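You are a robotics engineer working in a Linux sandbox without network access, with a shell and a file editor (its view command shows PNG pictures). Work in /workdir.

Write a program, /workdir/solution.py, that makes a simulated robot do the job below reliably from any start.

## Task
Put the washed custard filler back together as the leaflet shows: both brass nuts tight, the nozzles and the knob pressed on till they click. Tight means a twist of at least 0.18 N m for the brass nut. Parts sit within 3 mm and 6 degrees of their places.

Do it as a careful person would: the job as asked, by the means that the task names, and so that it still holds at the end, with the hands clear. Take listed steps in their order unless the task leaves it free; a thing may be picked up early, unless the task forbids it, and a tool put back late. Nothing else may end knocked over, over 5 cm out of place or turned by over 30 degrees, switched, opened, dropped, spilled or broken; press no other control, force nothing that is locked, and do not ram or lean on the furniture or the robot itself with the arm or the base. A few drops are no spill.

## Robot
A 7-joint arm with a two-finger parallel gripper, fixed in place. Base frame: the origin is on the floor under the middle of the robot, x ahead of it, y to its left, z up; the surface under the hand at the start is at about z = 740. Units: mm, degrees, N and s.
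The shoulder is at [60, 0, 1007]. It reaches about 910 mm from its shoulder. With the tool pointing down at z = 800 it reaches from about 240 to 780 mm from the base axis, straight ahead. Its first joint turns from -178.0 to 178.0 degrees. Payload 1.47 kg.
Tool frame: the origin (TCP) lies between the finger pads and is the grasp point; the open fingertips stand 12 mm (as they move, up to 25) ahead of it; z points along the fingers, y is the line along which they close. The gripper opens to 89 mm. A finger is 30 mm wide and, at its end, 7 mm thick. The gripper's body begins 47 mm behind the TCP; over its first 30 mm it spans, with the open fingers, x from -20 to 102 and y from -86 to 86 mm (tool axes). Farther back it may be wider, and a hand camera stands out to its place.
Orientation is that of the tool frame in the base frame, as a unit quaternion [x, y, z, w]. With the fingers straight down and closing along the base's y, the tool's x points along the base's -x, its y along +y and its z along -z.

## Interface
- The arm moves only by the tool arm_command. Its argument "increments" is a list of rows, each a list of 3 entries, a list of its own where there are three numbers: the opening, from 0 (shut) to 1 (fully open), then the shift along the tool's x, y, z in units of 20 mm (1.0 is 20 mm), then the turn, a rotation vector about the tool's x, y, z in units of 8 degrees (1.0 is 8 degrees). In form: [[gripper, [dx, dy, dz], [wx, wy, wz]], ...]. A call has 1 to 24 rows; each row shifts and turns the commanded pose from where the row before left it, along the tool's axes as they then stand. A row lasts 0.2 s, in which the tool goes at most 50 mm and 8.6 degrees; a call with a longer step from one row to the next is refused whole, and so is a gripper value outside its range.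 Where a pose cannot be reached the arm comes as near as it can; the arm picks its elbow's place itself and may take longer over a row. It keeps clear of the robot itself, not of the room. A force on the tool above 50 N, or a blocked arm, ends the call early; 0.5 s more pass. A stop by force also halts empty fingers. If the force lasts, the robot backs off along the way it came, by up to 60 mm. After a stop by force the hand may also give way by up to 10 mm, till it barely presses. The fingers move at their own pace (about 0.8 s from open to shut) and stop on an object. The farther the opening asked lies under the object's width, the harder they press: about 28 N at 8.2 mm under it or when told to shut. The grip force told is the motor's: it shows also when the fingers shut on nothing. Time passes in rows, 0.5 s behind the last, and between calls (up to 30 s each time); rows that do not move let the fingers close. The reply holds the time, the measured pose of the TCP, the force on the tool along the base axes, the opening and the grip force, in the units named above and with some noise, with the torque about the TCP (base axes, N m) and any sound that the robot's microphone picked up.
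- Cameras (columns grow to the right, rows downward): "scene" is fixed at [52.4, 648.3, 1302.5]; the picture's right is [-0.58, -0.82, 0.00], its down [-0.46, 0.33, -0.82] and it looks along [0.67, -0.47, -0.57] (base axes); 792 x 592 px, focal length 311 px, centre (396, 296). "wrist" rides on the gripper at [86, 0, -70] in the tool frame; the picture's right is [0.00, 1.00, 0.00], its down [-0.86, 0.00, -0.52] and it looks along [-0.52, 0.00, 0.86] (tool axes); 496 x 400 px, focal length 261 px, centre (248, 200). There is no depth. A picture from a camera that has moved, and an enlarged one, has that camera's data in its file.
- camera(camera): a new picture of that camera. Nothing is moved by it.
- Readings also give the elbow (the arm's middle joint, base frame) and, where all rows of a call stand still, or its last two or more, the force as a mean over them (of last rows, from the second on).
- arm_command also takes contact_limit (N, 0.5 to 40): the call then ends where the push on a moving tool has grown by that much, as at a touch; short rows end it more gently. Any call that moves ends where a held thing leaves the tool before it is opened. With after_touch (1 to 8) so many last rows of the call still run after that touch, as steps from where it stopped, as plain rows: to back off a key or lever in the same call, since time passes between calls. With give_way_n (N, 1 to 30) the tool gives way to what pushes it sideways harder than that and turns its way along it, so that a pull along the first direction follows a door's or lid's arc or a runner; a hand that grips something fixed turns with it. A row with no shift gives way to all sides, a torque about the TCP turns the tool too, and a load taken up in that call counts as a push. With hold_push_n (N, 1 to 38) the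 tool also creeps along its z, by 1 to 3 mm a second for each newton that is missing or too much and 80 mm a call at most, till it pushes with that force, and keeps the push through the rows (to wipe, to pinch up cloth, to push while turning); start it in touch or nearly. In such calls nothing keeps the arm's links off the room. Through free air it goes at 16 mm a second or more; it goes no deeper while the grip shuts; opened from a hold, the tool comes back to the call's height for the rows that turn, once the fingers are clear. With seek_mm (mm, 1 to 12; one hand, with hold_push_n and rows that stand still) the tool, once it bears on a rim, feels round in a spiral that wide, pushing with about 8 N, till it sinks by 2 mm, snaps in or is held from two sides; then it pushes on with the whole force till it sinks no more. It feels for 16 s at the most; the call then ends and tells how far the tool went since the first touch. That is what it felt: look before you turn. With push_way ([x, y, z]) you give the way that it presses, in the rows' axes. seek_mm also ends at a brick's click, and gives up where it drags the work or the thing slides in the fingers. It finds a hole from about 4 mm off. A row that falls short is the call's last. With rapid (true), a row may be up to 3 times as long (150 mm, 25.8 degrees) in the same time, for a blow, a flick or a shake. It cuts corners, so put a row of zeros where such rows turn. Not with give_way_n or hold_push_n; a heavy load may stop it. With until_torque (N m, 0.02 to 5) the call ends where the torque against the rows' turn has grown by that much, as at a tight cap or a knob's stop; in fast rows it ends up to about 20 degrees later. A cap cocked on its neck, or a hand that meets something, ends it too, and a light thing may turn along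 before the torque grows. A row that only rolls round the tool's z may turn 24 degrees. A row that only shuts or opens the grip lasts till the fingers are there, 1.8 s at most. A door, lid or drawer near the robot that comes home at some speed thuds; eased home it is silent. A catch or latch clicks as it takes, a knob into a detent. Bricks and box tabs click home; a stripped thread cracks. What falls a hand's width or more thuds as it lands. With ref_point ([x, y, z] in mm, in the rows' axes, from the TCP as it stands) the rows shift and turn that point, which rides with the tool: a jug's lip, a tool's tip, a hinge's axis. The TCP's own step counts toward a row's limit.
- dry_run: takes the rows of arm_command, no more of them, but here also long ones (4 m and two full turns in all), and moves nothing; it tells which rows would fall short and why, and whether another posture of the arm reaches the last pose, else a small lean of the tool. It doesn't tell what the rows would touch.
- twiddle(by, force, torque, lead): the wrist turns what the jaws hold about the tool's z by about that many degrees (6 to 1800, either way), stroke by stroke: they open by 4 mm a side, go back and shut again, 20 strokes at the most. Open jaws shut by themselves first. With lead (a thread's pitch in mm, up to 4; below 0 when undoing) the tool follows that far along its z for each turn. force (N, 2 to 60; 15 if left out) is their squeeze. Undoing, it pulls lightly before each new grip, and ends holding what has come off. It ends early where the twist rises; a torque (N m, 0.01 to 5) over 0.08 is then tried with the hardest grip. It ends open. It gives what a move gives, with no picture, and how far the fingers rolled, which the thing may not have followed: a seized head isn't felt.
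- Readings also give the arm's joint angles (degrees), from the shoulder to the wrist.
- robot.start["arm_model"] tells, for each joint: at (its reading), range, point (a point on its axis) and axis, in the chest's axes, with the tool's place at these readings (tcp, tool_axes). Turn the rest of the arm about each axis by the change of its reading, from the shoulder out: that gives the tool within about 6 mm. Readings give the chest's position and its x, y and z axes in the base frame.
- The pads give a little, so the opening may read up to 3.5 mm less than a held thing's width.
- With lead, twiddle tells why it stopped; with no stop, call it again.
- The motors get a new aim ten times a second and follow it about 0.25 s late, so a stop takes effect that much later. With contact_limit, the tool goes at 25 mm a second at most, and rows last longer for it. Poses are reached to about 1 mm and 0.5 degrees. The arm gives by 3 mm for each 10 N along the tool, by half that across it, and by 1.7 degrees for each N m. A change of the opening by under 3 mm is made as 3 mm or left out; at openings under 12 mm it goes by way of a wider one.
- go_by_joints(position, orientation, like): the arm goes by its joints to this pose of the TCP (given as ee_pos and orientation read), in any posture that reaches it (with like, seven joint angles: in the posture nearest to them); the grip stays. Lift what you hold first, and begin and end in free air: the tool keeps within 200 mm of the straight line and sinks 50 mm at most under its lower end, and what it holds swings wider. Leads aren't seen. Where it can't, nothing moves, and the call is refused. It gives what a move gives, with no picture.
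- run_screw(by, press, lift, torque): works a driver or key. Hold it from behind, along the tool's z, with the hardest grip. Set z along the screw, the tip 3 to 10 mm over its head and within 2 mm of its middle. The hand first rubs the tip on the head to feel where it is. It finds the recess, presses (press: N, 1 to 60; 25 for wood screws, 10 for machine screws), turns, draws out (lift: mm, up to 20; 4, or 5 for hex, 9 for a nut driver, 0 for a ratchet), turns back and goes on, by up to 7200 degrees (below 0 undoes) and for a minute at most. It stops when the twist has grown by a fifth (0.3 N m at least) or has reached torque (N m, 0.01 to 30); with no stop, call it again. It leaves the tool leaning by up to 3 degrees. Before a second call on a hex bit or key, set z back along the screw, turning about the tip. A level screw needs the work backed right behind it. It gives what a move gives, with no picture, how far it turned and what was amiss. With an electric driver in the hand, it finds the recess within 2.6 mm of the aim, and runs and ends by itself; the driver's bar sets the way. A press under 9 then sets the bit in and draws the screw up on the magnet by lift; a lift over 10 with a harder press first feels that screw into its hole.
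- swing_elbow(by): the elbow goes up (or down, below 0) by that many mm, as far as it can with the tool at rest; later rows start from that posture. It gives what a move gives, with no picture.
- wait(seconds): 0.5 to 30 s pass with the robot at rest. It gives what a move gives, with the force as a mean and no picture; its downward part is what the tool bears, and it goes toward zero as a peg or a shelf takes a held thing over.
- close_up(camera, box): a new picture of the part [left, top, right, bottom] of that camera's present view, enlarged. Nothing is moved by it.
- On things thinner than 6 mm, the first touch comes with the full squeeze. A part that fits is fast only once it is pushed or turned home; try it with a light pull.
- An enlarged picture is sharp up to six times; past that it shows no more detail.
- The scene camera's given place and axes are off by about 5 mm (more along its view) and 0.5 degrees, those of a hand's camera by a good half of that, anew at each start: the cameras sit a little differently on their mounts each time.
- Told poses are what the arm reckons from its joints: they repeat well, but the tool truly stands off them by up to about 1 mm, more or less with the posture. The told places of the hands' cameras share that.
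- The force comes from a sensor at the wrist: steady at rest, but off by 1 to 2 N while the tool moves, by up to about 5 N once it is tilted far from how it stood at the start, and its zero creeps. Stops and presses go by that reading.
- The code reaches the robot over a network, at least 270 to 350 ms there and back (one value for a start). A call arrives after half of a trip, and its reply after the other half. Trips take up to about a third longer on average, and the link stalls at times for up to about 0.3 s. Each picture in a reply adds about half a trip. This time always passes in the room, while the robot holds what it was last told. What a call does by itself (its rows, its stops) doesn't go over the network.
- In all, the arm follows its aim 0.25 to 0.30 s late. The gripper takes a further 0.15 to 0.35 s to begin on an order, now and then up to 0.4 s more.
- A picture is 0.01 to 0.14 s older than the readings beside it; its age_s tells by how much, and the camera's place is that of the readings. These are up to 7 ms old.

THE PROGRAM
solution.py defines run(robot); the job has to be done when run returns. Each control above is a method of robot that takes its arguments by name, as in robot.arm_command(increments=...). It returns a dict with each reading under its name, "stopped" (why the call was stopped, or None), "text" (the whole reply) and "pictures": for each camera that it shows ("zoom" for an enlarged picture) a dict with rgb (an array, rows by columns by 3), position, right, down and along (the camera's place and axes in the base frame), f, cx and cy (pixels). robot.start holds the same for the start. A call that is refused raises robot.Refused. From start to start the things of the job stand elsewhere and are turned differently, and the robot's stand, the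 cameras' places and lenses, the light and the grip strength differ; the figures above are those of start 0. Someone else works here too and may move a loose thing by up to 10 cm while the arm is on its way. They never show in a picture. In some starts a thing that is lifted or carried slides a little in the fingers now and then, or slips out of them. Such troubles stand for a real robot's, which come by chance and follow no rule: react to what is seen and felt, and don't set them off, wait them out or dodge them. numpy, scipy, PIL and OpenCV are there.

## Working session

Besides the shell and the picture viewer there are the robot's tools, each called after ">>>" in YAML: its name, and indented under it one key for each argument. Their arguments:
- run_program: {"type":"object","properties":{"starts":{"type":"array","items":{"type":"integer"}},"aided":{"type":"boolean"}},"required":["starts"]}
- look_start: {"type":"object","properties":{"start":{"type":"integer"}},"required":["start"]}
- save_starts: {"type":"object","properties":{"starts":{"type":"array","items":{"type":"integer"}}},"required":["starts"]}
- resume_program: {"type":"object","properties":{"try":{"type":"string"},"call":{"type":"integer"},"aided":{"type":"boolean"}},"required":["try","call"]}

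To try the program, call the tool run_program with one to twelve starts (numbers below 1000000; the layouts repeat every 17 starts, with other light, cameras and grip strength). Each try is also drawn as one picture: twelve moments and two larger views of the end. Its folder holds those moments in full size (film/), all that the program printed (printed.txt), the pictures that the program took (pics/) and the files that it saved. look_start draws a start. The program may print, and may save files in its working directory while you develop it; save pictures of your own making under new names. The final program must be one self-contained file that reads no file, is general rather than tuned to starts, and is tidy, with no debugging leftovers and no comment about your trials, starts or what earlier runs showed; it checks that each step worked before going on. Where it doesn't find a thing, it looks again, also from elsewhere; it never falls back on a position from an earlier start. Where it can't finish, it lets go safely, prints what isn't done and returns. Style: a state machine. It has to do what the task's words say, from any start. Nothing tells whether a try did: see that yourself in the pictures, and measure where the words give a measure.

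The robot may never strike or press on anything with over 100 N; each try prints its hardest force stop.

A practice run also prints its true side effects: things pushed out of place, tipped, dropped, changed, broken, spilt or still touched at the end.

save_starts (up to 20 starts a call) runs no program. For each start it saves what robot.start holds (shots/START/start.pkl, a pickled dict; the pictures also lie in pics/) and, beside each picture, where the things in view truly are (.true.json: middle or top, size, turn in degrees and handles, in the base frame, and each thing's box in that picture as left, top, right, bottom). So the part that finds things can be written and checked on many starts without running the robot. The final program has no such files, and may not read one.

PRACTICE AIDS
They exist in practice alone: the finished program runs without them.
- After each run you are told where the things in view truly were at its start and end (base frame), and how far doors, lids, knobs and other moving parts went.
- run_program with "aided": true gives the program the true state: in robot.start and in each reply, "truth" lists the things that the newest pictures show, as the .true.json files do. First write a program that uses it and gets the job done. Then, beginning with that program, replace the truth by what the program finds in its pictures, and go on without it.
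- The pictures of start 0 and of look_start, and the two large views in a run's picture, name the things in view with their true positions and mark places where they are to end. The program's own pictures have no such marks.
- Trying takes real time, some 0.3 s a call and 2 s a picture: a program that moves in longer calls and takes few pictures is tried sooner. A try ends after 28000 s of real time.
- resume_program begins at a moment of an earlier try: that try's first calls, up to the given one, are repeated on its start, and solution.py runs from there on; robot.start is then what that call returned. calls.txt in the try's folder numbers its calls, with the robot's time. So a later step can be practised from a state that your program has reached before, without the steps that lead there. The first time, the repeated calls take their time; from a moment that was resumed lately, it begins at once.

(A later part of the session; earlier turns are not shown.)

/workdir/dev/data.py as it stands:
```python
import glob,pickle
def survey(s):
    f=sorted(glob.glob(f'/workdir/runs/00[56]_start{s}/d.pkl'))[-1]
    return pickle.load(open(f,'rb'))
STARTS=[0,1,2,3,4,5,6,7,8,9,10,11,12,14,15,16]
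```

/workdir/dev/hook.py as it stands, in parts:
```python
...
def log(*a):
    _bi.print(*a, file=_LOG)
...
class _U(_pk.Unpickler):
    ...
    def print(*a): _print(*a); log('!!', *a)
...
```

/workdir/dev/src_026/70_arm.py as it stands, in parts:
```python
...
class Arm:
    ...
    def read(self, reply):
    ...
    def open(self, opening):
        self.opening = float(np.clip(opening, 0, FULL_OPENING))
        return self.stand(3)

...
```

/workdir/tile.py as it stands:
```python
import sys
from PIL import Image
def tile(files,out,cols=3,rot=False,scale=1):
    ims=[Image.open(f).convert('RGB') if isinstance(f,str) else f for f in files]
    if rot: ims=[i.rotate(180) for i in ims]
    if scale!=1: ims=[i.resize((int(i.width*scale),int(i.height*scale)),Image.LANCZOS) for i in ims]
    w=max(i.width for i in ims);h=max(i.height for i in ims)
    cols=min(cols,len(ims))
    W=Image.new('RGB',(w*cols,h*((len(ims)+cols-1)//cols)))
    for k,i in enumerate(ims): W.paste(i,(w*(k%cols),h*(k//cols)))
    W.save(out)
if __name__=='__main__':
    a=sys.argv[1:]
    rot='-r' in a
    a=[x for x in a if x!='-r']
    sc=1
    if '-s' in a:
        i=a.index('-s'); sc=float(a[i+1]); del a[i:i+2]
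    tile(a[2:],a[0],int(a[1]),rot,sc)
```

```bash
cd /workdir && free -m; cat /sys/fs/cgroup/memory.max /sys/fs/cgroup/memory.peak /sys/fs/cgroup/memory.events 2>/dev/null; dmesg 2>/dev/null | tail -5; df -h /workdir | tail -1; du -sh runs; cat src/50_search.py src/60_world.py
```

```text
               total        used        free      shared  buff/cache   available
Mem:            3984         388        2778          13        1060        3595
Swap:              0           0           0
/dev/vda        252G   34G   48G  42% /
32G	runs
# ---------------------------------------------------------------- finding things

def grain(tone, noise, blur=0.1):
    """The direction of the edges in an image as doubled angles, of length near 1 where they stand out."""
    dx, dy = (cv2.Sobel(tone, cv2.CV_32F, *order) / 8 for order in ((1, 0), (0, 1)))
    xx, xy, yy = (cv2.GaussianBlur(np.einsum("ijk,ijk->ij", a, b), (0, 0), blur)
                  for a, b in ((dx, dx), (dx, dy), (dy, dy)))
    return np.stack([xx - yy, 2 * xy]) / (xx + yy + noise ** 2)


def peaks(scores, keep, apart):
    """The rows and the columns of the highest scores that lie so many cells apart."""
    scores, found = scores.copy(), []
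    for _ in range(keep):
        row, column = np.unravel_index(scores.argmax(), scores.shape)
        scores[max(0, row - apart):row + apart, max(0, column - apart):column + apart] = -np.inf
        found.append((row, column))
    return tuple(np.transpose(found))


def lattice(reach, step):
    """Level offsets within a circle."""
    axis = np.arange(-(reach // step), reach // step + 1) * step
    offsets = np.stack(np.meshgrid(axis, axis, [0.0]), axis=-1).reshape(-1, 3)
    return offsets[length(offsets) <= reach]


def rummage(view, kind, poses, offsets):
    """Each pose at the offset where it best matches a view, with the best first."""
    field = np.dstack([*grain(view.tone, 4.0, 1.0), view.colour(kind.colour)]) * view.open_area()[..., None]
    found = []
    for pose in poses:
        trace = Trace(view, kind.shape, pose, whole=True)
        trace.edges = spaced(trace.edges, 66)
        trace.place(pose)
        u, v = trace.across.T
        edges = sample(field, view.project_shifted(trace.points, offsets))
        inner = carry(pose, trace.edges[::3, 0] - 1.2 * (trace.edges[::3, 2] + trace.edges[::3, 3]))
        scores = np.mean(edges[..., 0] * (u * u - v * v) + edges[..., 1] * 2 * u * v, axis=1)
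        scores += 0.3 * sample(field, view.project_shifted(inner, offsets))[..., 2].mean(axis=1)
        found.append((scores.max(), shift(*offsets[scores.argmax()]) @ pose))
    return [pose for _, pose in sorted(found, key=lambda hit: -hit[0])]


def spaced(rows, count):
    return rows[np.int32(fractions(count, 1) * len(rows))]


def sphere(count):
    """Directions spread evenly all round."""
    z, angle = 1 - 2 * fractions(count, 1), np.pi * (3 - np.sqrt(5)) * np.arange(count)
    return with_z(np.sqrt(1 - z * z)[:, None] * np.stack([np.cos(angle), np.sin(angle)], axis=1), z)


def jitter(turns, rotvecs):
    return Rotation.from_rotvec(rotvecs).as_matrix() @ turns


SIDES = sphere(120)


@functools.cache
def portraits(shape):
    """What a shape shows to each of the SIDES, and how rich in edges that is.

    A portrait has 64 contour points, 64 points a step along the contour, 32 just inside and 32 just outside."""
    points, counts = [], []
    for side in SIDES:
        edges, silhouette = shape.contours(shape.middle + 350 * side)
        lines, rim = spaced(edges, 64), edges[silhouette]
        out = unit(np.cross(rim[:, 1], side))
        out *= 2.5 * np.sign(np.sum(out * (rim[:, 2] + rim[:, 3]), axis=1))[:, None]
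        bare = ~shape.hides(rim[:, 0] + out - 2 * shape.radius * side, 1e4 * side)
        rim, out = spaced(rim[bare, 0], 32), spaced(out[bare], 32)
        points.append(np.vstack([lines[:, 0], lines[:, 0] + lines[:, 1], rim - out, rim + out]))
        counts.append(len(edges))
    return np.float32(points - shape.middle), np.sqrt(counts / np.mean(counts))


class Swarm:
    """Searches a few views for a thing in any pose: many random poses are rated, and the best ones climb uphill."""

    def __init__(self, views, kind, floor, others, random):
        self.views, self.kind, self.floor, self.random = views, kind, floor, random
        self.hull = kind.shape.skin[np.unique(np.argmax(SIDES @ kind.shape.skin.T, axis=1))] - kind.shape.middle
        self.fields = []
        for view in views:
            fresh = view.open_area()
            colour = view.colour(kind.colour) * (fresh + view.open_area(others)) / 2
            for shape, pose in others:
                for pixel in view.project(carry(pose, Trace(view, shape, pose).edges[:, 0])):
                    cv2.circle(fresh, np.int32(pixel + 0.5).tolist(), 2, 0.3, -1)
            edges = grain(view.tone, 2.5, 1.0) * fresh
            self.fields.append(np.dstack([*edges, colour, colour + 2 * np.hypot(*edges) ** 2]))

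    def blurred(self, blur):
        """The fields blurred by so many mm, with the edges kept about as strong."""
        widths = [blur * view.focal / (view.eye[2] - TABLE) for view in self.views]
        return [cv2.GaussianBlur(field, (0, 0), width) * np.float32([max(1, width / 1.6)] * 2 + [1, 1])
                for field, width in zip(self.fields, widths)]

    def rate(self, places, turns, fields):
        scores, (points, richness) = np.zeros(len(places)), portraits(self.kind.shape)
        for view, field in zip(self.views, fields):
            sides = np.argmax(((view.eye - places)[:, None] @ turns)[:, 0] @ SIDES.T, axis=1)
            local = points[sides] @ np.float32(turns.transpose(0, 2, 1) @ view.pose[:3, :3])
            local += np.float32(carry(inverse(view.pose), places))[:, None]
            pixels = np.float32(view.centre) + local[..., :2] * (view.focal / np.maximum(local[..., 2:], 1))
            u, v = np.moveaxis(pixels[:, 64:128] - pixels[:, :64], 2, 0)
            edges, colours = sample(field, pixels[:, :64]), sample(field, pixels[:, 128:])[..., 2]
            normals = np.stack([v * v - u * u, -2 * u * v]) / (u * u + v * v + 1e-4)
            agreement = edges[..., 0] * normals[0] + edges[..., 1] * normals[1]
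            one_way = np.hypot(*np.mean(agreement * normals, axis=2))
            scores += (agreement.mean(axis=1) - 0.7 * one_way) * richness[sides]
            scores += 0.3 * colours[:, :32].mean(axis=1) - 0.15 * colours[:, 32:].mean(axis=1)
        return scores / len(self.views) - np.maximum(self.least_heights(turns) - places[:, 2] - 2, 0) / 30

    def least_heights(self, turns):
        return self.floor - (turns[:, 2] @ self.hull.T).min(axis=1)

    def scatter(self, room, count=100000):
        """Random poses near the points of `room` that show edges or the colour; half of them lie about level."""
        random, room = self.random, room[:len(room) // 50 * 50]
        hints = [sample(field, view.project(room).reshape(50, -1, 2))[..., 3].ravel() + 1e-3
                 for view, field in zip(self.views, self.blurred(self.kind.shape.radius / 3))]
        odds = np.prod(hints, axis=0, dtype=float) ** (3 / len(hints))
        places = random.choice(room, count, p=odds / odds.sum()) + random.normal(0, 3, (count, 3))
        turns = Rotation.from_quat(random.normal(size=(count, 4))).as_matrix()
        level = np.array([(turn(z=yaw) @ rest)[:3, :3] for rest in self.kind.rests for yaw in range(0, 360, 3)])
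        turns[::2] = jitter(random.choice(level, count // 2), random.normal(0, 0.2, (count // 2, 3)))
        places[:, 2] = np.maximum(places[:, 2], self.least_heights(turns))
        return places, turns

    def search(self, room):
        """The likeliest poses with the middle near a point of `room`, as (score, pose) with the best first."""
        shape, blur = self.kind.shape, 1 + self.kind.shape.radius / 12
        (places, turns), fields = self.scatter(room), self.blurred(blur)
        scores = np.hstack([self.rate(*batch, fields) for batch in zip(np.split(places, 20), np.split(turns, 20))])
        for keep, share in ((1000, 1), (600, 0.8), (400, 0.6), (200, 0.45), (100, 0.3), (50, 0.2), (25, 0.15)):
            order = np.argsort(-scores)
            niches = np.round(np.hstack([places / (10 + shape.radius / 3), 2 * turns[:, :, 2]]))[order]
            best = order[np.sort(np.unique(niches, axis=0, return_index=True)[1])[:keep]]
            places, turns, fields = places[best], turns[best], self.blurred(share * blur)
            strides = (share * blur + 0.3) * np.tile(np.linspace(0, 1.4, 12), len(best))[:, None]
            for _ in range(4):
                places = places.repeat(12, axis=0) + self.random.normal(0, strides * (1, 1, 1.5))
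                turns = jitter(turns.repeat(12, axis=0), self.random.normal(0, strides * (2, 2, 1) / shape.radius))
                scores = self.rate(places, turns, fields)
                best = scores.reshape(-1, 12).argmax(axis=1) + 12 * np.arange(len(best))
                places, turns, scores = places[best], turns[best], scores[best]
        poses = np.tile(np.eye(4), (len(places), 1, 1))
        poses[:, :3, :3], poses[:, :3, 3] = turns, places - turns @ shape.middle
        return [(scores[i], poses[i]) for i in np.argsort(-scores)[:10]]


class Template:
    """What a resting thing shows from above at the level that has most of its outline."""

    def __init__(self, kind, rest, cell):
        edges, _ = kind.shape.contours(carry(inverse(rest), 3000 * UP))
        points = carry(rest, edges[:, 0])
        heights = np.unique(np.round(points[:, 2]))
        crowd = [np.sum(np.abs(points[:, 2] - h) < 3) * (1 + h / 100) for h in heights]
        self.level = heights[np.argmax(crowd)]
        near = np.abs(points[:, 2] - self.level) < 8
        self.points, self.cell = points[near, :2], cell
        tangents = edges[near, 1] @ rest[:3, :3].T
        self.normals = np.arctan2(tangents[:, 1], tangents[:, 0]) + np.pi / 2
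        self.half = int(length(self.points).max() / cell) + 5
        axis = np.arange(-self.half, self.half + 1) * cell
        grid = np.stack(np.meshgrid(axis, axis, self.level + np.array([-18, -4, -0.5])), axis=-1)
        inside = (kind.shape.distance(carry(inverse(rest), grid)).min(axis=2) < 0).astype(np.float32)
        around = cv2.dilate(inside, cv2.getStructuringElement(cv2.MORPH_ELLIPSE, (7, 7))) - inside
        self.area = inside / inside.sum() - around / around.sum()

    def kernels(self, yaw):
        spin = cv2.getRotationMatrix2D((self.half, self.half), -yaw, 1)
        columns, rows = np.round(self.points @ spin[:, :2].T / self.cell).astype(int).T + self.half
        kernels = np.zeros((3, *self.area.shape), np.float32)
        for kernel, wave in zip(kernels, (np.cos, np.sin)):
            np.add.at(kernel, (rows, columns), wave(2 * (self.normals + np.radians(yaw))) / len(rows))
        kernels[2] = cv2.warpAffine(self.area, spin, self.area.shape)
        return kernels


class Mosaic:
    """Views merged into bird's-eye maps of edge direction and colour, in which outlines are searched."""

    def __init__(self, views, frame, half_sizes, cell=2.0, blockers=()):
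        self.views, self.frame, self.cell, self.half_sizes = views, frame, cell, np.array(half_sizes)
        x, y = np.meshgrid(*(np.arange(-half, half + 1, cell) for half in half_sizes))
        self.grid = carry(frame, np.stack([x, y, 0 * x], axis=-1))
        self.areas = [view.open_area(blockers) for view in views]
        self.tones = [cv2.GaussianBlur(v.tone, (0, 0), 0.3 * cell * v.focal / (v.eye[2] - TABLE)) for v in views]

    def maps(self, height, colour):
        points = self.grid * (1, 1, 0) + height * UP
        total, weights = np.zeros((3, *points.shape[:2]), np.float32), 1e-6
        for view, area, tone in zip(self.views, self.areas, self.tones):
            pixels = view.project(points).astype(np.float32)
            weight = (sample(area, pixels) > 0.99) * ((view.eye[2] - height) / length(points - view.eye)) ** 6
            total += weight * np.stack([*grain(sample(tone, pixels), 7.0), sample(view.colour(colour), pixels)])
            weights = weights + weight
        return (total / weights).astype(np.float32)

    def vacant(self, bodies, border):
        """1 outside the footprints of the bodies and inside a border (mm)."""
        mask = np.uint8(np.all(np.abs(carry(inverse(self.frame), self.grid)[..., :2]) < self.half_sizes - border, axis=2))
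        for shape, pose in bodies:
            cells = (carry(inverse(self.frame) @ pose, shape.skin)[:, :2] + self.half_sizes) / self.cell
            cv2.fillConvexPoly(mask, cv2.convexHull(cells.astype(np.int32)), 0)
        return cv2.erode(mask, np.ones((5, 5)))

    def search(self, kind, floor=TABLE, taken=(), border=0, yaws=None):
        """The likeliest poses of a kind of thing lying at a height, as (score, pose) with the best first."""
        found = []
        for rest in kind.rests:
            template = Template(kind, rest, self.cell)
            maps = self.maps(floor + template.level, kind.colour)
            best, best_yaw = np.full(maps.shape[1:], -1, np.float32), np.zeros(maps.shape[1:])
            for yaw in yaws or kind.yaws(rest, min(10, np.degrees(2.0 / template.half))):
                score = sum(cv2.filter2D(m, -1, k, borderType=cv2.BORDER_CONSTANT)
                            for m, k in zip(maps, template.kernels(yaw))) / 2
                best_yaw[score > best] = yaw
                best = np.maximum(best, score)
            best *= self.vacant(taken, border)
            for row, column in zip(*peaks(best, 6, 7)):
                yaw = heading(self.frame[:3, 0]) + best_yaw[row, column]
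                found.append((float(best[row, column]), shift(*self.grid[row, column, :2], floor) @ turn(z=yaw) @ rest))
        return sorted(found, key=lambda hit: -hit[0])


# ---------------------------------------------------------------- what is known of the room

LYING = (8, 8, 0.25, 0.2, 0.2, 8)
LEANING = (8, 8, 6, 8, 8, 8)
SETTLED = (0.7, 0.7, 0.3, 0.1, 0.1, 0.3)
FIRM_HOLD = (1, 0.5, 0.3, 0.5, 0.7, 1)
LOOSE_HOLD = (3, 0.7, 3, 1, 5, 3)
PLATES = (WEAR_PLATE, GASKET, COVER)


class Thing:
    def __init__(self, kind, pose, score=0.0):
        self.kind, self.pose, self.score = kind, pose, score
        self.mounted = False

    @property
    def body(self):
        return self.kind.shape, self.pose

    @property
    def skin(self):
        return carry(self.pose, self.kind.shape.skin)

    @property
    def middle(self):
        return carry(self.pose, self.kind.shape.middle)


def gap(body, others, enough=30.0):
    """The least distance between a body and some others, if it is less than `enough`."""
    shape, pose = body
    for other, other_pose in others:
        into_other = inverse(other_pose) @ pose
        for a, b, relative in ((shape, other, into_other), (other, shape, inverse(into_other))):
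            middle = carry(relative, a.middle)
            if length(middle - np.clip(middle, b.low, b.high)) > a.radius + max(enough, 0):
                break
            points = carry(relative, a.skin)
            points = points[length(points - np.clip(points, b.low, b.high)) <= max(enough, 0)]
            if len(points):
                enough = min(enough, b.distance(points).min())
    return enough


def nearest_views(views, point, count=2):
    return sorted(views, key=lambda v: length(v.eye - point) + 500 * (not v.sees(point[None])[0]))[:count]


def face_spigots(views, pose):
    """The housing's pose or its half turn: whichever has the spigots where something stands out."""
    def contrast(pose):
        points = carry(pose, [[(x + dx, y, 14) for x in (-30, 30) for y in (-34, -37, -40)] for dx in (-12, 0, 12)])
        tones = [sample(view.tone, view.project(points))[:, view.sees(points[1])] for view in views]
        return sum(np.minimum(length(t[1] - t[0]), length(t[1] - t[2])).sum() for t in tones)
    return max(pose, pose @ turn(z=180), key=contrast)


def sighting(views, kind, fit, score):
    """A thing found by a search and a fit. Steel mirrors the table, and is given a head start for that."""
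    pose = face_spigots(views, fit.pose) if kind is HOUSING else fit.pose
    return Thing(kind, pose, score + fit.score + 0.25 * (kind.colour == "steel"))


def likeliest(things, least):
    return max((thing for thing in things if thing.score > least), key=lambda thing: thing.score, default=None)


def best_fit(*fits):
    """The first of the fits, unless a later one is clearly better."""
    best = fits[0]
    for fit in fits[1:]:
        best = fit if fit.score > best.score + 0.05 * (best is fits[0]) else best
    return best


def find_table(views):
    """The table top's rough pose, with its y away from the robot."""
    pose = Mosaic(views, shift(SHOULDER[0]), (1100, 1100), 8).search(TABLE_TOP, border=380)[0][1]
    return pose if pose[:3, 1] @ pose[:3, 3] > 0 else pose @ turn(z=180)


class World:
    def __init__(self, views):
        self.table = Fit(views, TABLE_TOP.shape, find_table(views), (8, 8, 0.1, 0.01, 0.01, 1), reach=14).pose
        hits = Mosaic(views, self.table, (500, 275)).search(LEAFLET, border=40, yaws=range(-6, 7))
        self.leaflet = LEAFLET_BOARD, hits[0][1]
        self.things, self.supports, self.floor = [], [], TABLE
        self.random = np.random.default_rng(0)

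    def all(self, kind):
        return [thing for thing in self.things if thing.kind is kind]

    def add(self, thing):
        self.things += [thing] if thing else []

    def missing(self, kinds):
        return [kind for kind in kinds for _ in range(kind.count - len(self.all(kind)))]

    def bodies(self, *but):
        return [thing.body for thing in self.things if thing not in but]

    def obstacles(self, *but):
        return [self.leaflet, (WALL, self.table), *self.bodies(*but)]

    def tall(self):
        return [self.leaflet] + [t.body for t in self.things if t.kind in (BASE, HOPPER)]

    def move(self, thing, pose):
        """Set a thing's pose; what is mounted on the base goes along with it."""
        for rider in self.things:
            if rider.mounted and thing.kind is BASE:
                rider.pose = pose @ inverse(thing.pose) @ rider.pose
        thing.pose = pose

    def mosaic(self, views):
        return Mosaic(views, self.table, (560, 335), blockers=self.tall())

    def spot(self, mosaic, kind):
        """The best match for a kind of thing where no known thing lies, if it is a good one."""
        taken = self.obstacles() + self.supports * (kind not in PLATES)
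        border, reach = (86, 14) if kind is HOPPER else (45, 6)
        hits = mosaic.search(kind, self.floor + 12 * (kind in PLATES), taken, border)
        found = []
        for score, pose in hits:
            if score > hits[0][0] - 0.12 and gap((kind.shape, pose), taken) > -8:
                views = nearest_views(mosaic.views, carry(pose, kind.shape.middle))
                fit = Fit(views, kind.shape, pose, LEANING if kind in PLATES else LYING, reach, self.tall())
                found.append(sighting(views, kind, fit, score))
        return likeliest(found, 0.87)

    def settled(self, kind, pose, height, tilt):
        """The pose laid level on the table, if it is within this height and tilt of that."""
        level = shift(*carry(pose, kind.shape.middle)[:2], self.floor) @ kind.levelled(pose)
        near = bottom(kind.shape, pose) < self.floor + height and angle_between(level[2, :3], pose[2, :3]) < tilt
        return level if near or kind is BASE else pose

    def room(self, shape, others):
        """Points at which the middle of a thing could come to rest: on the table or on other things."""
        axes = [np.arange(low, high, 5 + shape.radius / 10) for low, high in ((-500, 500), (-275, 275), (2, 290))]
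        points = carry(self.table, np.stack(np.meshgrid(*axes), axis=-1).reshape(-1, 3))
        distance = points[:, 2] - self.floor
        for other, pose in others + self.supports:
            local = carry(inverse(pose), points)
            near = np.all((local > other.low - shape.radius) & (local < other.high + shape.radius), axis=1)
            distance[near] = np.minimum(distance[near], other.distance(local[near]))
        points = points[(distance > 0) & (distance < 8 + 0.75 * shape.radius)]
        return points[LEAFLET_BOARD.distance(carry(inverse(self.leaflet[1]), points)) > 0]

    def hunt(self, views, kind):
        """Matches for a kind of thing that may lie anywhere and anyhow; good ones score about 2 or more."""
        shape, found = kind.shape, []
        things = [thing for thing in self.things if kind is not BASE or not (thing.kind is BASE or thing.mounted)]
        others, firm = [t.body for t in things], [t.body for t in things if t.mounted or t.kind in (BASE, kind)]
        swarm = Swarm(views, kind, self.floor, [self.leaflet, *others], self.random)
        for score, pose in swarm.search(self.room(shape, others)):
            pose = kind.face_up(pose)
            guesses = [(self.settled(kind, pose, 12, 100), LYING)] + [(pose, LEANING)] * (kind is not BASE)
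            fits = [Fit(views, shape, guess, spread, 5, others) for guess, spread in guesses]
            fits = [fit for fit in fits if fit.score > 0.25
                    and min(bottom(shape, fit.pose) - self.floor, gap((shape, fit.pose), firm)) > -6]
            if fits:
                found.append(sighting(views, kind, likeliest(fits, 0), 2 * score))
        return found

    def comb(self, views, kind):
        return [thing for pair in zip(views, views[1:]) for thing in self.hunt(pair, kind)]

    def vacancies(self, thing):
        """Places on the table where a thing might be set down: where it is, and the roomiest ones near by."""
        x, y = np.meshgrid(np.arange(-440, 441, 20), np.arange(-220, 221, 20))
        places = carry(self.table, np.stack([x, y, 0 * x], axis=-1))[..., :2]
        bodies = self.obstacles(thing) + self.supports
        clutter = cKDTree(np.vstack([carry(pose, shape.skin)[:, :2] for shape, pose in bodies]))
        outline = spaced(carry(thing.kind.levelled(thing.pose), thing.kind.shape.skin), 40)
        rooms = [clutter.query(places[..., None, :] + carry(turn(z=yaw), outline)[:, :2])[0].min(axis=-1)
                 for yaw in range(0, 360, 30)]
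        merit = np.minimum(np.percentile(rooms, 80, axis=0), 45) - 0.03 * length(places - thing.middle[:2])
        merit -= 100 * (np.abs(length(places - SHOULDER[:2]) - 500) > 170)
        inward = unit((SHOULDER - thing.middle)[:2])
        near = [thing.middle[:2] + step * inward for step in (0, 40, 80)] * (bottom(*thing.body) < self.floor + 10)
        return [np.append(place, self.floor) for place in (*near, *places[peaks(merit, 6, 3)])]
```

```bash
cd /workdir && cat dev/env.py; cat lg.py
```

```text
import glob,pickle,json,sys,time
sys.path.insert(0,'/workdir')
for f in sorted(glob.glob('/workdir/src/*.py')): exec(compile(open(f).read(),f,'exec'))
DEV={}
exec(compile(open('/workdir/dev/hook.py').read(),'hook','exec'))
from PIL import Image
from tile import tile
np.set_printoptions(precision=2,suppress=True,linewidth=200)
exec(open('/workdir/dev/data.py').read())
def mkview(d,corr=np.eye(4)): return View(d,corr,fingers(d['pose'],d['w']) if 'pose' in d else ())
def draw(view,shape,pose,sc=2,others=(),gamma=0.7,im=None):
    if im is None: im=cv2.resize((255*(view.rgb/255)**gamma).astype('u1'),None,fx=sc,fy=sc,interpolation=cv2.INTER_CUBIC)
    else: im=np.array(im)
    t=Trace(view,shape,pose,others)
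    if len(t.edges):
        t.scan(pose,1); g,w=t.match(pose,0.4)
        for p,k in zip(t.pixels,w): cv2.circle(im,tuple(np.round(((p+.5)*sc-.5)*16).astype(int).tolist()),14,(0,255,0) if k>0.4 else (255,0,255),-1,cv2.LINE_AA,4)
    return Image.fromarray(im)
def rundir(r): return sorted(glob.glob(f'/workdir/runs/{r}*'))[0]
def job_at(r,c): return load_job(sorted(glob.glob(f'{rundir(r)}/s/{c}*.pkl'))[0])
def world_of(s):
    d=_U(open(f'/workdir/dev/w/{s}.pkl','rb')).load(); W=World.__new__(World)
    W.table,W.leaflet,W.floor=d['table'],(LEAFLET_BOARD,d['leaflet']),TABLE
    W.random=np.random.default_rng(0); W.things=[Thing(*t) for t in d['things']]; W.supports=[(SUPPORT,t.pose) for t in W.things if t.kind in PLATES]
    return W
def birdseye(views,W,h=752,cell=1.25,half=(560,300)):
    x,y=np.meshgrid(np.arange(-half[0],half[0],cell),np.arange(half[1],-half[1],-cell)); P=carry(W.table,np.stack([x,y,0*x],-1)); P[...,2]=h
    tot=0;ws=1e-9
    for v in views:
        px=v.project(P); w=(sample(v.open_area(),px)>0.99)*((v.eye[2]-h)/length(P-v.eye))**60+0.
        tot=tot+w[...,None]*sample(v.rgb,px); ws=ws+w
    ws=ws-1e-9+1e-300
    im=(255*(tot/ws[...,None]/255)**0.7).astype('u1').copy()
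    for t in W.things:
        p=carry(inverse(W.table)@t.pose,t.kind.shape.skin); c=np.stack([(p[:,0]+half[0])/cell,(half[1]-p[:,1])/cell],1)
        cv2.polylines(im,[cv2.convexHull(c.astype(np.int32))],True,(0,255,0),1)
    r=carry(inverse(W.table),SHOULDER); cv2.putText(im,f'robot {r[0]:.0f} {r[1]:.0f}',(5,15),0,0.5,(255,255,0))
    return Image.fromarray(im)
# lg.py run steps(comma/-range) [states regex] : print log sections
import sys,glob,re
d=sorted(glob.glob(f'/workdir/runs/{sys.argv[1]}*'))[0]
steps=set()
for x in sys.argv[2].split(','):
    a=list(map(int,x.split('-'))); steps|=set(range(a[0],a[-1]+1))
pat=sys.argv[3] if len(sys.argv)>3 else '.'
heads='-h' in sys.argv
on=False
for l in open(d+'/log.txt'):
    m=re.match(r'== (\w+) step (\d+)',l)
    if m: on=int(m[2]) in steps and re.match(pat,m[1])
    if on and (m or not heads):
        l=l.rstrip().replace('arm_command','A').replace("the force on the tool changed by as much as was asked; the commanded pose now lies on the row's line, as far along as the tool got",'touch').replace('hold-vs-nominal','H').replace("'contact_limit'",'cl').replace('stopped in row','row')
        l=re.sub(r' (real|cpu) \d+| t[\d.]+| J7 \S+| ::$','',l); l=re.sub(r'\[ +','[',l); l=re.sub(r' +',' ',l).replace(', ',' ')
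        print(l[:420])
```

```bash
cd /workdir && awk '/== choose step 0/{f=1} f{print}' runs/027_start74/log.txt | head -42 | cut -c1-420
```

```text
== choose step 0 dose knob call 48 t73.7 real 316 cpu 62 
== approach step 0 dose knob call 48 t73.7 real 317 cpu 63 
   #50 t109.9 arm_command[22]  p[352.2, 159.4, 850.7] F[0.0, -0.2, 0.2] T[0.02, 0.01, 0.02] w44.4 g0.1 J7 155,39,-120,160,54,42,-40,-69,111,1251 :: 
      fit KNOB v[51] score 0.89 n126 at [361.67 163.24 749.01] moved [ 1.06 -1.58 -0.07] [-0.02 -0.01  1.13]
      fit KNOB v[51] score 0.88 n126 at [361.44 163.1  748.2 ] moved [ 0.83 -1.72 -0.87] [ 0.44 -0.96 -1.39]
      fit KNOB v[51] score 0.88 n126 at [361.44 163.1  748.21] moved [ 0.84 -1.72 -0.86] [ 0.43 -0.93 -1.43]
   #52 t112.2 arm_command[3]  p[353.1, 158.1, 794.8] F[0.0, 0.3, -0.1] T[-0.05, 0.0, 0.0] w44.0 g0.0 J7 146,24,-106,162,60,24,-46,1,101,1281 :: 
== pick step 0 dose knob call 52 t112.2 real 360 cpu 63 
      fit KNOB v[53] score 0.14 n126 at [360.81 163.1  749.08] moved [-0.86 -0.14  0.  ] [0.   0.   0.42]
      fit KNOB v[53] score 0.16 n126 at [359.58 163.   747.51] moved [-2.08 -0.24 -1.49] [2.04 1.25 0.68]
      fit KNOB v[53] score 0.16 n126 at [359.55 162.97 747.44] moved [-2.12 -0.27 -1.57] [2.05 1.25 0.7 ]
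!! dose knob, pick: it is not where it was
== recover step 0 dose knob call 53 t112.2 real 362 cpu 63 
   #54 t113.9 arm_command[1]  p[353.1, 158.2, 794.9] F[-0.07, 0.24, -0.11] T[-0.04, -0.01, 0.0] w44.0 g0.2 J7 146,24,-106,162,60,24,-46,1,101,1281 :: 
   #55 t115.4 arm_command[3]  p[353.1, 158.2, 794.9] F[-0.09, 0.25, -0.1] T[-0.02, 0.01, 0.01] w44.0 g0.0 J7 146,24,-106,162,60,24,-46,1,101,1281 :: 
   #56 t117.1 arm_command[4]  p[349.3, 155.2, 874.9] F[0.0, 0.1, -0.3] T[-0.01, 0.0, 0.01] w44.4 g0.1 J7 157,44,-126,160,51,48,-41,-92,111,1237 :: 
== search step 0 dose knob call 56 t117.1 real 367 cpu 63 
   #58 t119.9 arm_command[6]  p[351.9, 98.0, 959.7] F[-0.2, -0.3, 0.2] T[0.03, -0.01, 0.04] w88.8 g0.2 J7 170,62,-151,167,39,50,-28,-168,68,1186 :: 
   dry would fall short: row 2, 3, 4 (row 2: the arm would meet the robot's body; short by 25.0 mm and 5.0 degrees; another posture of the arm reaches the last pose)
!! dose knob, search: it found no way there; nothing moved
== recover step 0 dose knob call 61 t119.9 real 377 cpu 63 
   #62 t122.7 arm_command[1]  p[352.1, 97.9, 959.6] F[-0.32, -0.28, 0.33] T[0.02, -0.03, 0.03] w88.8 g0.0 J7 170,62,-151,167,39,50,-28,-168,68,1186 :: 
   #63 t124.7 arm_command[3]  p[352.1, 97.9, 959.6] F[-0.33, -0.29, 0.27] T[0.03, -0.02, 0.04] w44.0 g0.0 J7 170,62,-151,167,39,50,-28,-168,68,1186 :: 
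   #64 t126.4 arm_command[4]  p[341.4, 94.0, 1037.5] F[-0.6, -0.3, 0.0] T[0.04, -0.06, 0.04] w44.0 g0.1 J7 169,65,-160,157,29,63,-24,-177,64,1176 :: 
== search step 0 dose knob call 64 t126.4 real 383 cpu 63 
   #66 t128.4 arm_command[4]  p[354.1, 89.9, 959.6] F[-0.5, -0.2, 0.2] T[0.03, -0.03, 0.04] w88.8 g0.0 J7 169,62,-151,168,39,49,-28,-168,70,1186 :: 
   dry would fall short: row 2, 3, 4, 5 (row 2: the arm would meet the robot's body; short by 8.0 mm and 1.0 degrees; another posture of the arm reaches the last pose)
!! dose knob, search: it found no way there; nothing moved
== recover step 0 dose knob call 69 t128.4 real 390 cpu 63 
   #70 t131.2 arm_command[1]  p[354.1, 89.8, 959.6] F[-0.4, -0.3, 0.12] T[0.04, -0.03, 0.04] w88.8 g0.0 J7 169,62,-151,168,39,49,-28,-168,70,1185 :: 
   #71 t133.5 arm_command[3]  p[354.1, 89.8, 959.6] F[-0.37, -0.31, 0.11] T[0.03, -0.04, 0.04] w43.6 g0.0 J7 169,62,-151,168,39,49,-28,-168,70,1185 :: 
   #72 t135.2 arm_command[4]  p[344.0, 87.0, 1037.6] F[-0.6, -0.4, 0.0] T[0.06, -0.07, 0.05] w43.6 g0.0 J7 168,65,-160,157,29,62,-24,-176,68,1175 :: 
== search step 0 dose knob call 72 t135.2 real 397 cpu 63 
   #74 t137.8 arm_command[4]  p[356.8, 82.8, 960.3] F[-0.3, -0.3, 0.1] T[0.05, -0.02, 0.05] w88.8 g0.1 J7 168,61,-152,167,38,49,-28,-165,74,1188 :: 
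   dry would fall short: row 2, 3, 4, 5 (row 2: the arm would meet the robot's body; short by 7.0 mm and 1.0 degrees; another posture of the arm reaches the last pose)
!! dose knob, search: it found no way there; nothing moved
== recover step 0 dose knob call 77 t137.8 real 405 cpu 63 
   #78 t140.7 arm_command[1]  p[356.9, 82.8, 960.4] F[-0.25, -0.39, 0.01] T[0.06, -0.02, 0.06] w88.8 g0.1 J7 168,61,-152,167,38,49,-28,-165,74,1188 :: 
   #79 t142.7 arm_command[3]  p[356.9, 82.8, 960.4] F[-0.24, -0.42, -0.01] T[0.06, -0.03, 0.06] w43.6 g0.1 J7 168,61,-152,167,38,49,-28,-165,74,1188 :: 
   #80 t144.4 arm_command[4]  p[346.0, 79.6, 1037.8] F[-0.6, -0.4, -0.4] T[0.07, -0.1, 0.05] w43.6 g0.1 J7 167,65,-160,157,28,62,-24,-174,74,1176 :: 
== search step 0 dose knob call 80 t144.4 real 410 cpu 64 
   #82 t146.5 arm_command[4]  p[359.2, 75.0, 959.6] F[-0.2, -0.5, 0.2] T[0.07, -0.01, 0.06] w88.8 g0.1 J7 166,61,-152,167,38,49,-28,-161,79,1190 :: 
```

```bash
cd /workdir && awk '/search: it is not to be seen/{f=1} f{print}' runs/027_start64/log.txt | grep -v "fit " | head -90 | sed 's/ F\[.*J7/ J7/; s/ real.*cpu [0-9]*//' | cut -c1-330
```

```text
!! filling nozzle, search: it is not to be seen
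== recover step 11 filling nozzle call 396 t792.4 
   #397 t823.8 arm_command[1]  p[266.6, 332.1, 959.6] J7 37,-34,22,156,23,31,-17,-49,-58,1278 :: 
== sweep step 11 filling nozzle call 397 t823.8 
   #399 t832.2 arm_command[15]  p[-55.4, 518.0, 1100.7] J7 54,-19,44,122,24,40,-17,-6,-29,1296 :: 
   #402 t836.1 arm_command[7]  p[128.8, 526.0, 1099.9] J7 43,-17,36,123,19,38,-13,5,-9,1299 :: 
   #405 t839.8 arm_command[6]  p[304.1, 470.4, 1100.0] J7 32,-16,28,123,14,37,-10,17,2,1302 :: 
   #408 t843.4 arm_command[6]  p[449.5, 358.4, 1099.0] J7 21,-15,20,124,9,37,-6,28,6,1303 :: 
   #411 t847.2 arm_command[7]  p[549.0, 202.8, 1099.8] J7 11,-14,11,124,5,37,-3,36,6,1304 :: 
   #414 t850.9 arm_command[6]  p[589.3, 23.8, 1099.6] J7 0,-14,2,124,1,36,-1,39,2,1304 :: 
   #417 t854.4 arm_command[6]  p[564.5, -158.5, 1099.4] J7 -10,-14,-7,124,-3,36,2,38,-2,1304 :: 
   #420 t862.6 arm_command[7]  p[427.2, -40.1, 1069.4] J7 -5,-41,-1,144,-1,53,1,-92,12,1263 :: 
   #423 t866.2 arm_command[6]  p[410.4, 119.1, 1069.5] J7 11,-41,6,143,6,54,-5,-91,-23,1262 :: 
   #426 t870.0 arm_command[5]  p[328.0, 255.7, 1070.1] J7 26,-42,13,143,13,55,-11,-86,-58,1260 :: 
   #429 t873.3 arm_command[5]  p[194.7, 344.7, 1070.1] J7 42,-44,20,142,21,57,-17,-75,-98,1253 :: 
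   #432 t876.6 arm_command[5]  p[36.5, 370.1, 1070.8] J7 58,-46,26,142,28,59,-22,-55,-139,1244 :: 
== take_stock step 11 filling nozzle call 433 t876.6 
    filler base 1.16 [370.98 415.78 807.74] -42 0
    pump housing 1.45 [369.72 414.39 836.73] -42 0
    follower plate 1.67 [682.6  216.89 767.88] -45 0
    wear plate 1.46 [374.13 419.28 821.77] -42 0
    hopper lid 1.78 [598.87  25.97 755.83] -46 0
    drip tray 1.56 [326.23 366.03 759.34] 138 0
    dose knob 1.69 [460.47 433.01 828.69] 33 0
    hopper 1.53 [623.04 408.69 798.73] -45 0
    hopper stand 1.32 [548.86 316.15 748.45] -44 0
    lobe rotor 1.35 [386.71 407.85 835.77] 93 0
    brass nut 1.39 [330.83 457.88 867.75] -72 0
    brass nut 1.29 [417.05 380.28 867.78] -12 0
    lobe rotor 2.54 [361.44 430.59 835.76] 138 0
    pump gasket 1.63 [374.01 419.16 850.77] 138 0
    pump cover 2.75 [373.95 419.1  864.77] 138 0
    filling nozzle 1.97 [308.29 390.97 836.37] -42 90
    correction [-1.3   1.79 -4.57] [ 0.11 -0.1   0.01]
== scour step 11 filling nozzle call 433 t876.6 
== search step 11 filling nozzle call 433 t876.6 
   #435 t911.1 arm_command[13]  p[368.3, 249.8, 960.5] J7 25,-31,15,156,15,29,-11,-44,-34,1284 :: 
   #439 t915.1 arm_command[5]  p[278.5, 331.6, 960.4] J7 38,-32,19,156,20,30,-14,-38,-56,1282 :: 
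== choose step 11 filling nozzle call 441 t915.1 
== approach step 11 filling nozzle call 441 t915.1 
   #443 t950.0 arm_command[6]  p[343.7, 295.5, 875.4] J7 57,-14,-11,157,43,16,-69,57,-24,1304 :: 
   #445 t952.3 arm_command[3]  p[342.7, 295.1, 820.2] J7 67,-2,-18,153,76,11,-98,90,29,1302 :: 
== pick step 11 filling nozzle call 445 t952.3 
   #447 t955.5 arm_command[6] {'contact_limit': 5} p[346.2, 306.8, 798.5] J7 67,5,-17,148,89,12,-109,102,62,1295 :: 
   #448 t957.5 arm_command[3]  p[346.2, 306.7, 798.6] J7 67,4,-17,148,88,12,-109,102,62,1295 :: 
== lift step 11 filling nozzle call 448 t957.5 hold-vs-nominal [-0.4   0.    0.37] [0. 0. 0.] to-seat [ 20.96   7.18 -69.24] [14.09 11.08  2.99]
   #449 t958.8 arm_command[1]  p[346.1, 306.7, 804.3] J7 67,3,-17,149,85,12,-106,99,55,1297 :: 
== carry step 11 filling nozzle call 450 t958.8 hold-vs-nominal [-1.72 -0.17  0.26] [0.03 0.5  0.31] to-seat [ 26.63   7.34 -68.21] [13.82 10.61  2.56]
== set_down step 11 filling nozzle call 450 t958.8 hold-vs-nominal [-1.72 -0.17  0.26] [0.03 0.5  0.31] to-seat [ 26.63   7.34 -68.21] [13.82 10.61  2.56]
   dry would fall short: row 9 (row 9: the arm would meet the robot's body; short by 67.0 mm and 0.0 degrees; another posture of the arm reaches the last pose)
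   #452 t966.5 go_by_joints[0] {'position': [346.11, 307.16, 964.45], 'orientation': [0.77, 0.59, 0.2, -0.15], 'like': [60.61, 2.07, -11.13, 132.73, 56.8, 31.2, -79.64]} p[346.7, 307.2, 964.5] J7 36,-24,6,150,32,33,-56,-2,-38,1296 :: 
   #453 t967.9 go_by_joints[0] {'position': [346.11, 307.16, 964.45], 'orientation': [0.77, 0.59, 0.2, -0.15], 'like': [53.82, 1.03, -5.57, 116.37, 28.4, 50.6, -53.48]} p[346.4, 307.1, 964.3] J7 27,-25,15,149,38,35,-60,-15,-24,1294 :: 
   #454 t969.3 go_by_joints[0] {'position': [346.11, 307.16, 964.45], 'orientation': [0.77, 0.59, 0.2, -0.15], 'like': [47.03, 0.0, 0.0, 100.0, 0.0, 70.0, -27.32]} p[346.4, 307.0, 964.3] J7 14,-27,27,148,46,39,-66,-33,1,1290 :: 
   #455 t973.4 arm_command[12]  p[295.5, 241.5, 799.6] J7 -7,-21,65,169,175,29,-153,-18,57,1288 :: out of reach, approached as far as the arm can: row 11 (row 11: the arm would meet the robot's body; short by 27.0 mm and 0.0 degrees)
!! filling nozzle, set_down: the arm fell short
== recover step 11 filling nozzle call 455 t973.4 hold-vs-nominal [-1.72 -0.17  0.26] [0.03 0.5  0.31] to-seat [35.05 -8.88  5.72] [-16.16 -10.69   0.01]
   #456 t974.6 arm_command[1]  p[295.8, 241.9, 799.8] J7 -7,-21,65,169,175,29,-153,-18,57,1288 :: 
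   #457 t975.8 arm_command[1]  p[296.0, 242.0, 819.6] J7 1,-26,60,169,170,24,-145,-46,43,1282 :: 
== carry step 11 filling nozzle call 458 t975.8 hold-vs-nominal [-0.65 -0.21  0.32] [0.15 0.1  0.29] to-seat [55.66 -8.98  5.79] [-15.99 -10.35  -0.12]
== set_down step 11 filling nozzle call 458 t975.8 hold-vs-nominal [-0.65 -0.21  0.32] [0.15 0.1  0.29] to-seat [55.66 -8.98  5.79] [-15.99 -10.35  -0.12]
   dry would fall short: row 2, 3, 4 (row 2: the arm would meet the robot's body; short by 34.0 mm and 0.0 degrees; another posture of the arm reaches the last pose)
!! filling nozzle, set_down: it found no way there; nothing moved
== recover step 11 filling nozzle call 459 t975.8 hold-vs-nominal [-0.65 -0.21  0.32] [0.15 0.1  0.29] to-seat [55.66 -8.98  5.79] [-15.99 -10.35  -0.12]
   #460 t981.9 arm_command[1]  p[296.0, 242.0, 819.6] J7 1,-26,60,169,170,24,-145,-46,43,1282 :: 
   #461 t983.1 arm_command[1]  p[295.8, 242.0, 839.6] J7 8,-30,54,169,164,19,-138,-65,24,1276 :: 
== set_down step 11 filling nozzle call 461 t983.1 hold-vs-nominal [-0.65 -0.21  0.32] [0.15 0.1  0.29] to-seat [75.4  -8.74  7.97] [-15.91 -10.33  -0.16]
   dry would fall short: row 2, 3, 4, 5 (row 2: the arm would meet the robot's body; short by 9.0 mm and 0.0 degrees; another posture of the arm reaches the last pose)
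!! filling nozzle, set_down: it found no way there; nothing moved
== recover step 11 filling nozzle call 462 t983.1 hold-vs-nominal [-0.65 -0.21  0.32] [0.15 0.1  0.29] to-seat [75.4  -8.74  7.97] [-15.91 -10.33  -0.16]
   #463 t988.3 arm_command[1]  p[296.1, 242.7, 840.3] J7 8,-30,54,169,164,19,-138,-65,24,1276 :: 
   #464 t989.5 arm_command[1]  p[295.9, 242.4, 859.8] J7 15,-33,48,168,158,14,-132,-76,4,1272 :: 
== carry step 11 filling nozzle call 465 t989.5 hold-vs-nominal [-0.45 -0.17  0.28] [ 0.21 -0.3   0.29] to-seat [95.3  -8.51  9.27] [-15.94  -9.97  -0.22]
== set_down step 11 filling nozzle call 465 t989.5 hold-vs-nominal [-0.45 -0.17  0.28] [ 0.21 -0.3   0.29] to-seat [95.3  -8.51  9.27] [-15.94  -9.97  -0.22]
   dry would fall short: row 3, 4, 5 (row 3: the arm would meet the robot's body; short by 34.0 mm and 0.0 degrees; another posture of the arm reaches the last pose)
!! filling nozzle, set_down: it found no way there; nothing moved
== recover step 11 filling nozzle call 466 t989.5 hold-vs-nominal [-0.45 -0.17  0.28] [ 0.21 -0.3   0.29] to-seat [95.3  -8.51  9.27] [-15.94  -9.97  -0.22]
   #467 t995.5 arm_command[1]  p[295.9, 242.3, 859.5] J7 15,-33,48,168,158,14,-132,-76,4,1272 :: 
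   #468 t996.7 arm_command[1]  p[295.6, 242.5, 880.4] J7 22,-35,42,168,152,10,-127,-81,-19,1269 :: 
== carry step 11 filling nozzle call 469 t996.7 hold-vs-nominal [-0.29 -0.18  0.24] [ 0.29 -0.53  0.44] to-seat [115.44  -8.35  11.06] [-15.98  -9.77  -0.44]
== set_down step 11 filling nozzle call 469 t996.7 hold-vs-nominal [-0.29 -0.18  0.24] [ 0.29 -0.53  0.44] to-seat [115.44  -8.35  11.06] [-15.98  -9.77  -0.44]
   #471 t1001.6 arm_command[7]  p[304.0, 241.4, 780.1] J7 -13,-8,60,162,142,23,-151,59,47,1301 :: 
   #472 t1003.0 arm_command[2] {'contact_limit': 6} p[303.6, 241.2, 773.6] J7 -16,-4,61,162,146,23,-157,76,43,1301 :: 
   #473 t1005.0 arm_command[3]  p[303.6, 241.2, 773.6] J7 -16,-4,61,162,146,23,-157,76,43,1301 :: 
   #474 t1007.3 arm_command[4]  p[294.8, 226.7, 847.3] J7 19,-31,34,172,111,21,-109,-57,-10,1281 :: 
== search step 11 filling nozzle call 474 t1007.3 
   #476 t1011.4 arm_command[9]  p[343.0, 157.7, 959.8] J7 97,-36,-42,143,132,-50,-126,111,-136,1267 :: 
   #480 t1015.5 arm_command[6]  p[212.9, 286.8, 959.2] J7 119,-30,-36,141,140,-45,-134,142,-83,1281 :: 
== choose step 11 filling nozzle call 482 t1015.5 
== approach step 11 filling nozzle call 482 t1015.5 
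   #484 t1025.5 arm_command[7]  p[315.7, 262.8, 846.8] J7 157,-31,-95,130,133,-44,-148,225,-13,1255 :: 
```

```bash
cd /workdir && cat > /tmp/j.py <<'E'
import glob,re,numpy as np,pickle
s=pickle.load(open(sorted(glob.glob('shots/*/start.pkl'))[0],'rb'))
print(s['arm_model'])
for d in sorted(glob.glob('runs/02[3-7]*')):
    try: L=open(d+'/log.txt').read()
    except: continue
    J=np.array([list(map(int,m.split(','))) for m in re.findall(r'J7 (\S+)',L)])
    if not len(J): continue
    print(d[5:],len(J),'J1',J[:,0].min(),J[:,0].max(),'J3',J[:,2].min(),J[:,2].max(),'J4',J[:,3].max(),'J5',J[:,4].min(),J[:,4].max(),'J6',J[:,5].min(),'J7',J[:,6].min(),J[:,6].max(),'unw',L.count('go_by_joints')//3,'elb z',J[:,9].min(), set(re.findall(r'dry would fall short: [^(]*\(row \d+: ([^;]*)',L)))
E
python3 /tmp/j.py; grep "J7" runs/027_start74/log.txt | head -19 | tail -8 | sed 's/ F\[.*J7/ J7/'
```

```text
{'at': [71.03, -31.42, -38.23, 122.22, -18.93, 83.75, -140.77], 'range': [[-175.0, 175.0], [-116.0, 118.0], [-175.0, 175.0], [-3.0, 181.0], [-175.0, 175.0], [-95.0, 178.0], [-175.0, 175.0]], 'point': [[60.0, 0.0, 0.0], [60.0, 0.0, 0.0], [10.3, -144.4, 250.0], [52.5, -121.7, 271.5], [338.2, 79.3, 307.2], [338.2, 79.3, 307.2], [397.1, 127.4, 210.2]], 'axis': [[0.0, 0.0, 1.0], [-0.9457, 0.3251, 0.0], [-0.1695, -0.493, 0.8534], [-0.5712, 0.7547, 0.3226], [0.7698, 0.629, -0.1086], [-0.6327, 0.7744, 0.0001], [0.0002, 0.0003, -1.0]], 'slides': [False, False, False, False, False, False, False], 'tcp': [397.1, 127.4, 60.5], 'tool_axes': [[-1.0, -0.0004, -0.0002], [-0.0004, 1.0, 0.0003], [0.0002, 0.0003, -1.0]]}
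023_start33 243 J1 2 94 J3 -34 47 J4 159 J5 -52 50 J6 14 J7 -136 157 unw 0 elb z 1108 set()
023_start43 214 J1 -19 151 J3 -111 28 J4 152 J5 -34 62 J6 21 J7 -144 176 unw 0 elb z 1132 set()
023_start46 230 J1 -92 88 J3 -35 151 J4 160 J5 -49 40 J6 15 J7 -140 134 unw 0 elb z 1074 set()
023_start59 268 J1 4 176 J3 -115 35 J4 168 J5 -74 78 J6 -15 J7 -136 176 unw 0 elb z 1089 set()
026_start51 253 J1 -46 73 J3 -68 37 J4 165 J5 -35 30 J6 14 J7 -126 153 unw 0 elb z 1178 set()
026_start52 215 J1 -113 30 J3 -27 134 J4 173 J5 -43 60 J6 -12 J7 -128 175 unw 0 elb z 1125 set()
026_start53 237 J1 -158 11 J3 -30 120 J4 154 J5 -22 84 J6 21 J7 -175 158 unw 0 elb z 1023 set()
026_start54 214 J1 -5 130 J3 -77 32 J4 167 J5 -40 40 J6 18 J7 -138 175 unw 0 elb z 1132 set()
026_start56 211 J1 -4 71 J3 -20 48 J4 151 J5 -29 22 J6 22 J7 -136 160 unw 0 elb z 1122 set()
026_start61 282 J1 -6 134 J3 -48 67 J4 168 J5 -53 37 J6 -85 J7 -175 176 unw 1 elb z 1116 {"the arm would meet the robot's body"}
026_start64 136 J1 15 95 J3 -46 28 J4 148 J5 -15 26 J6 25 J7 -138 126 unw 0 elb z 1200 set()
026_start65 213 J1 -29 175 J3 -114 28 J4 161 J5 -87 25 J6 8 J7 -115 157 unw 0 elb z 1024 set()
027_start30 286 J1 -13 109 J3 -64 55 J4 164 J5 -40 35 J6 12 J7 -140 119 unw 0 elb z 1129 set()
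027_start64 336 J1 -16 176 J3 -112 65 J4 172 J5 -41 175 J6 -77 J7 -157 126 unw 2 elb z 1116 {'joint 1 at its end (1 is at the shoulder)', "the arm would meet the robot's body"}
027_start68 300 J1 -56 63 J3 -59 52 J4 177 J5 -32 27 J6 -76 J7 -129 138 unw 0 elb z 1150 set()
027_start72 262 J1 26 146 J3 -112 3 J4 149 J5 -47 59 J6 19 J7 -143 104 unw 0 elb z 1121 set()
027_start73 309 J1 5 99 J3 -57 37 J4 163 J5 -105 61 J6 -1 J7 -176 125 unw 0 elb z 1126 set()
027_start74 292 J1 9 172 J3 -164 35 J4 168 J5 -63 60 J6 6 J7 -143 136 unw 1 elb z 1089 {'joint 1 at its end (1 is at the shoulder)', "the arm would meet the robot's body"}
027_start75 282 J1 -3 149 J3 -75 31 J4 152 J5 -60 38 J6 11 J7 -138 138 unw 0 elb z 1132 set()
027_start76 380 J1 -28 169 J3 -126 58 J4 166 J5 -59 48 J6 5 J7 -135 159 unw 2 elb z 1068 {'joint 1 at its end (1 is at the shoulder)', "the arm would meet the robot's body"}
027_start79 119 J1 1 77 J3 -32 35 J4 168 J5 -27 21 J6 23 J7 -135 135 unw 0 elb z 1242 set()
027_start83 357 J1 7 154 J3 -130 26 J4 161 J5 -61 46 J6 11 J7 -135 151 unw 0 elb z 1081 set()
   #35 t42.9 arm_command[5]  p[94.6, 368.3, 1069.6] J7 87,-40,-2,143,-2,54,2,55,-150,1264 :: 
   #38 t59.9 arm_command[17]  p[472.2, 279.1, 939.6] J7 84,11,-53,113,10,61,-143,110,83,1289 :: 
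   #41 t64.5 arm_command[14]  p[471.1, 279.5, 939.5] J7 97,16,-67,113,17,62,-57,97,104,1283 :: 
   #44 t69.2 arm_command[15]  p[471.8, 279.4, 940.0] J7 106,31,-83,112,34,68,20,67,166,1254 :: 
   #47 t73.7 arm_command[14]  p[471.3, 279.4, 939.6] J7 106,50,-93,110,51,80,100,48,227,1200 :: 
   #50 t109.9 arm_command[22]  p[352.2, 159.4, 850.7] J7 155,39,-120,160,54,42,-40,-69,111,1251 :: 
   #52 t112.2 arm_command[3]  p[353.1, 158.1, 794.8] J7 146,24,-106,162,60,24,-46,1,101,1281 :: 
   #54 t113.9 arm_command[1]  p[353.1, 158.2, 794.9] J7 146,24,-106,162,60,24,-46,1,101,1281 :: 
```

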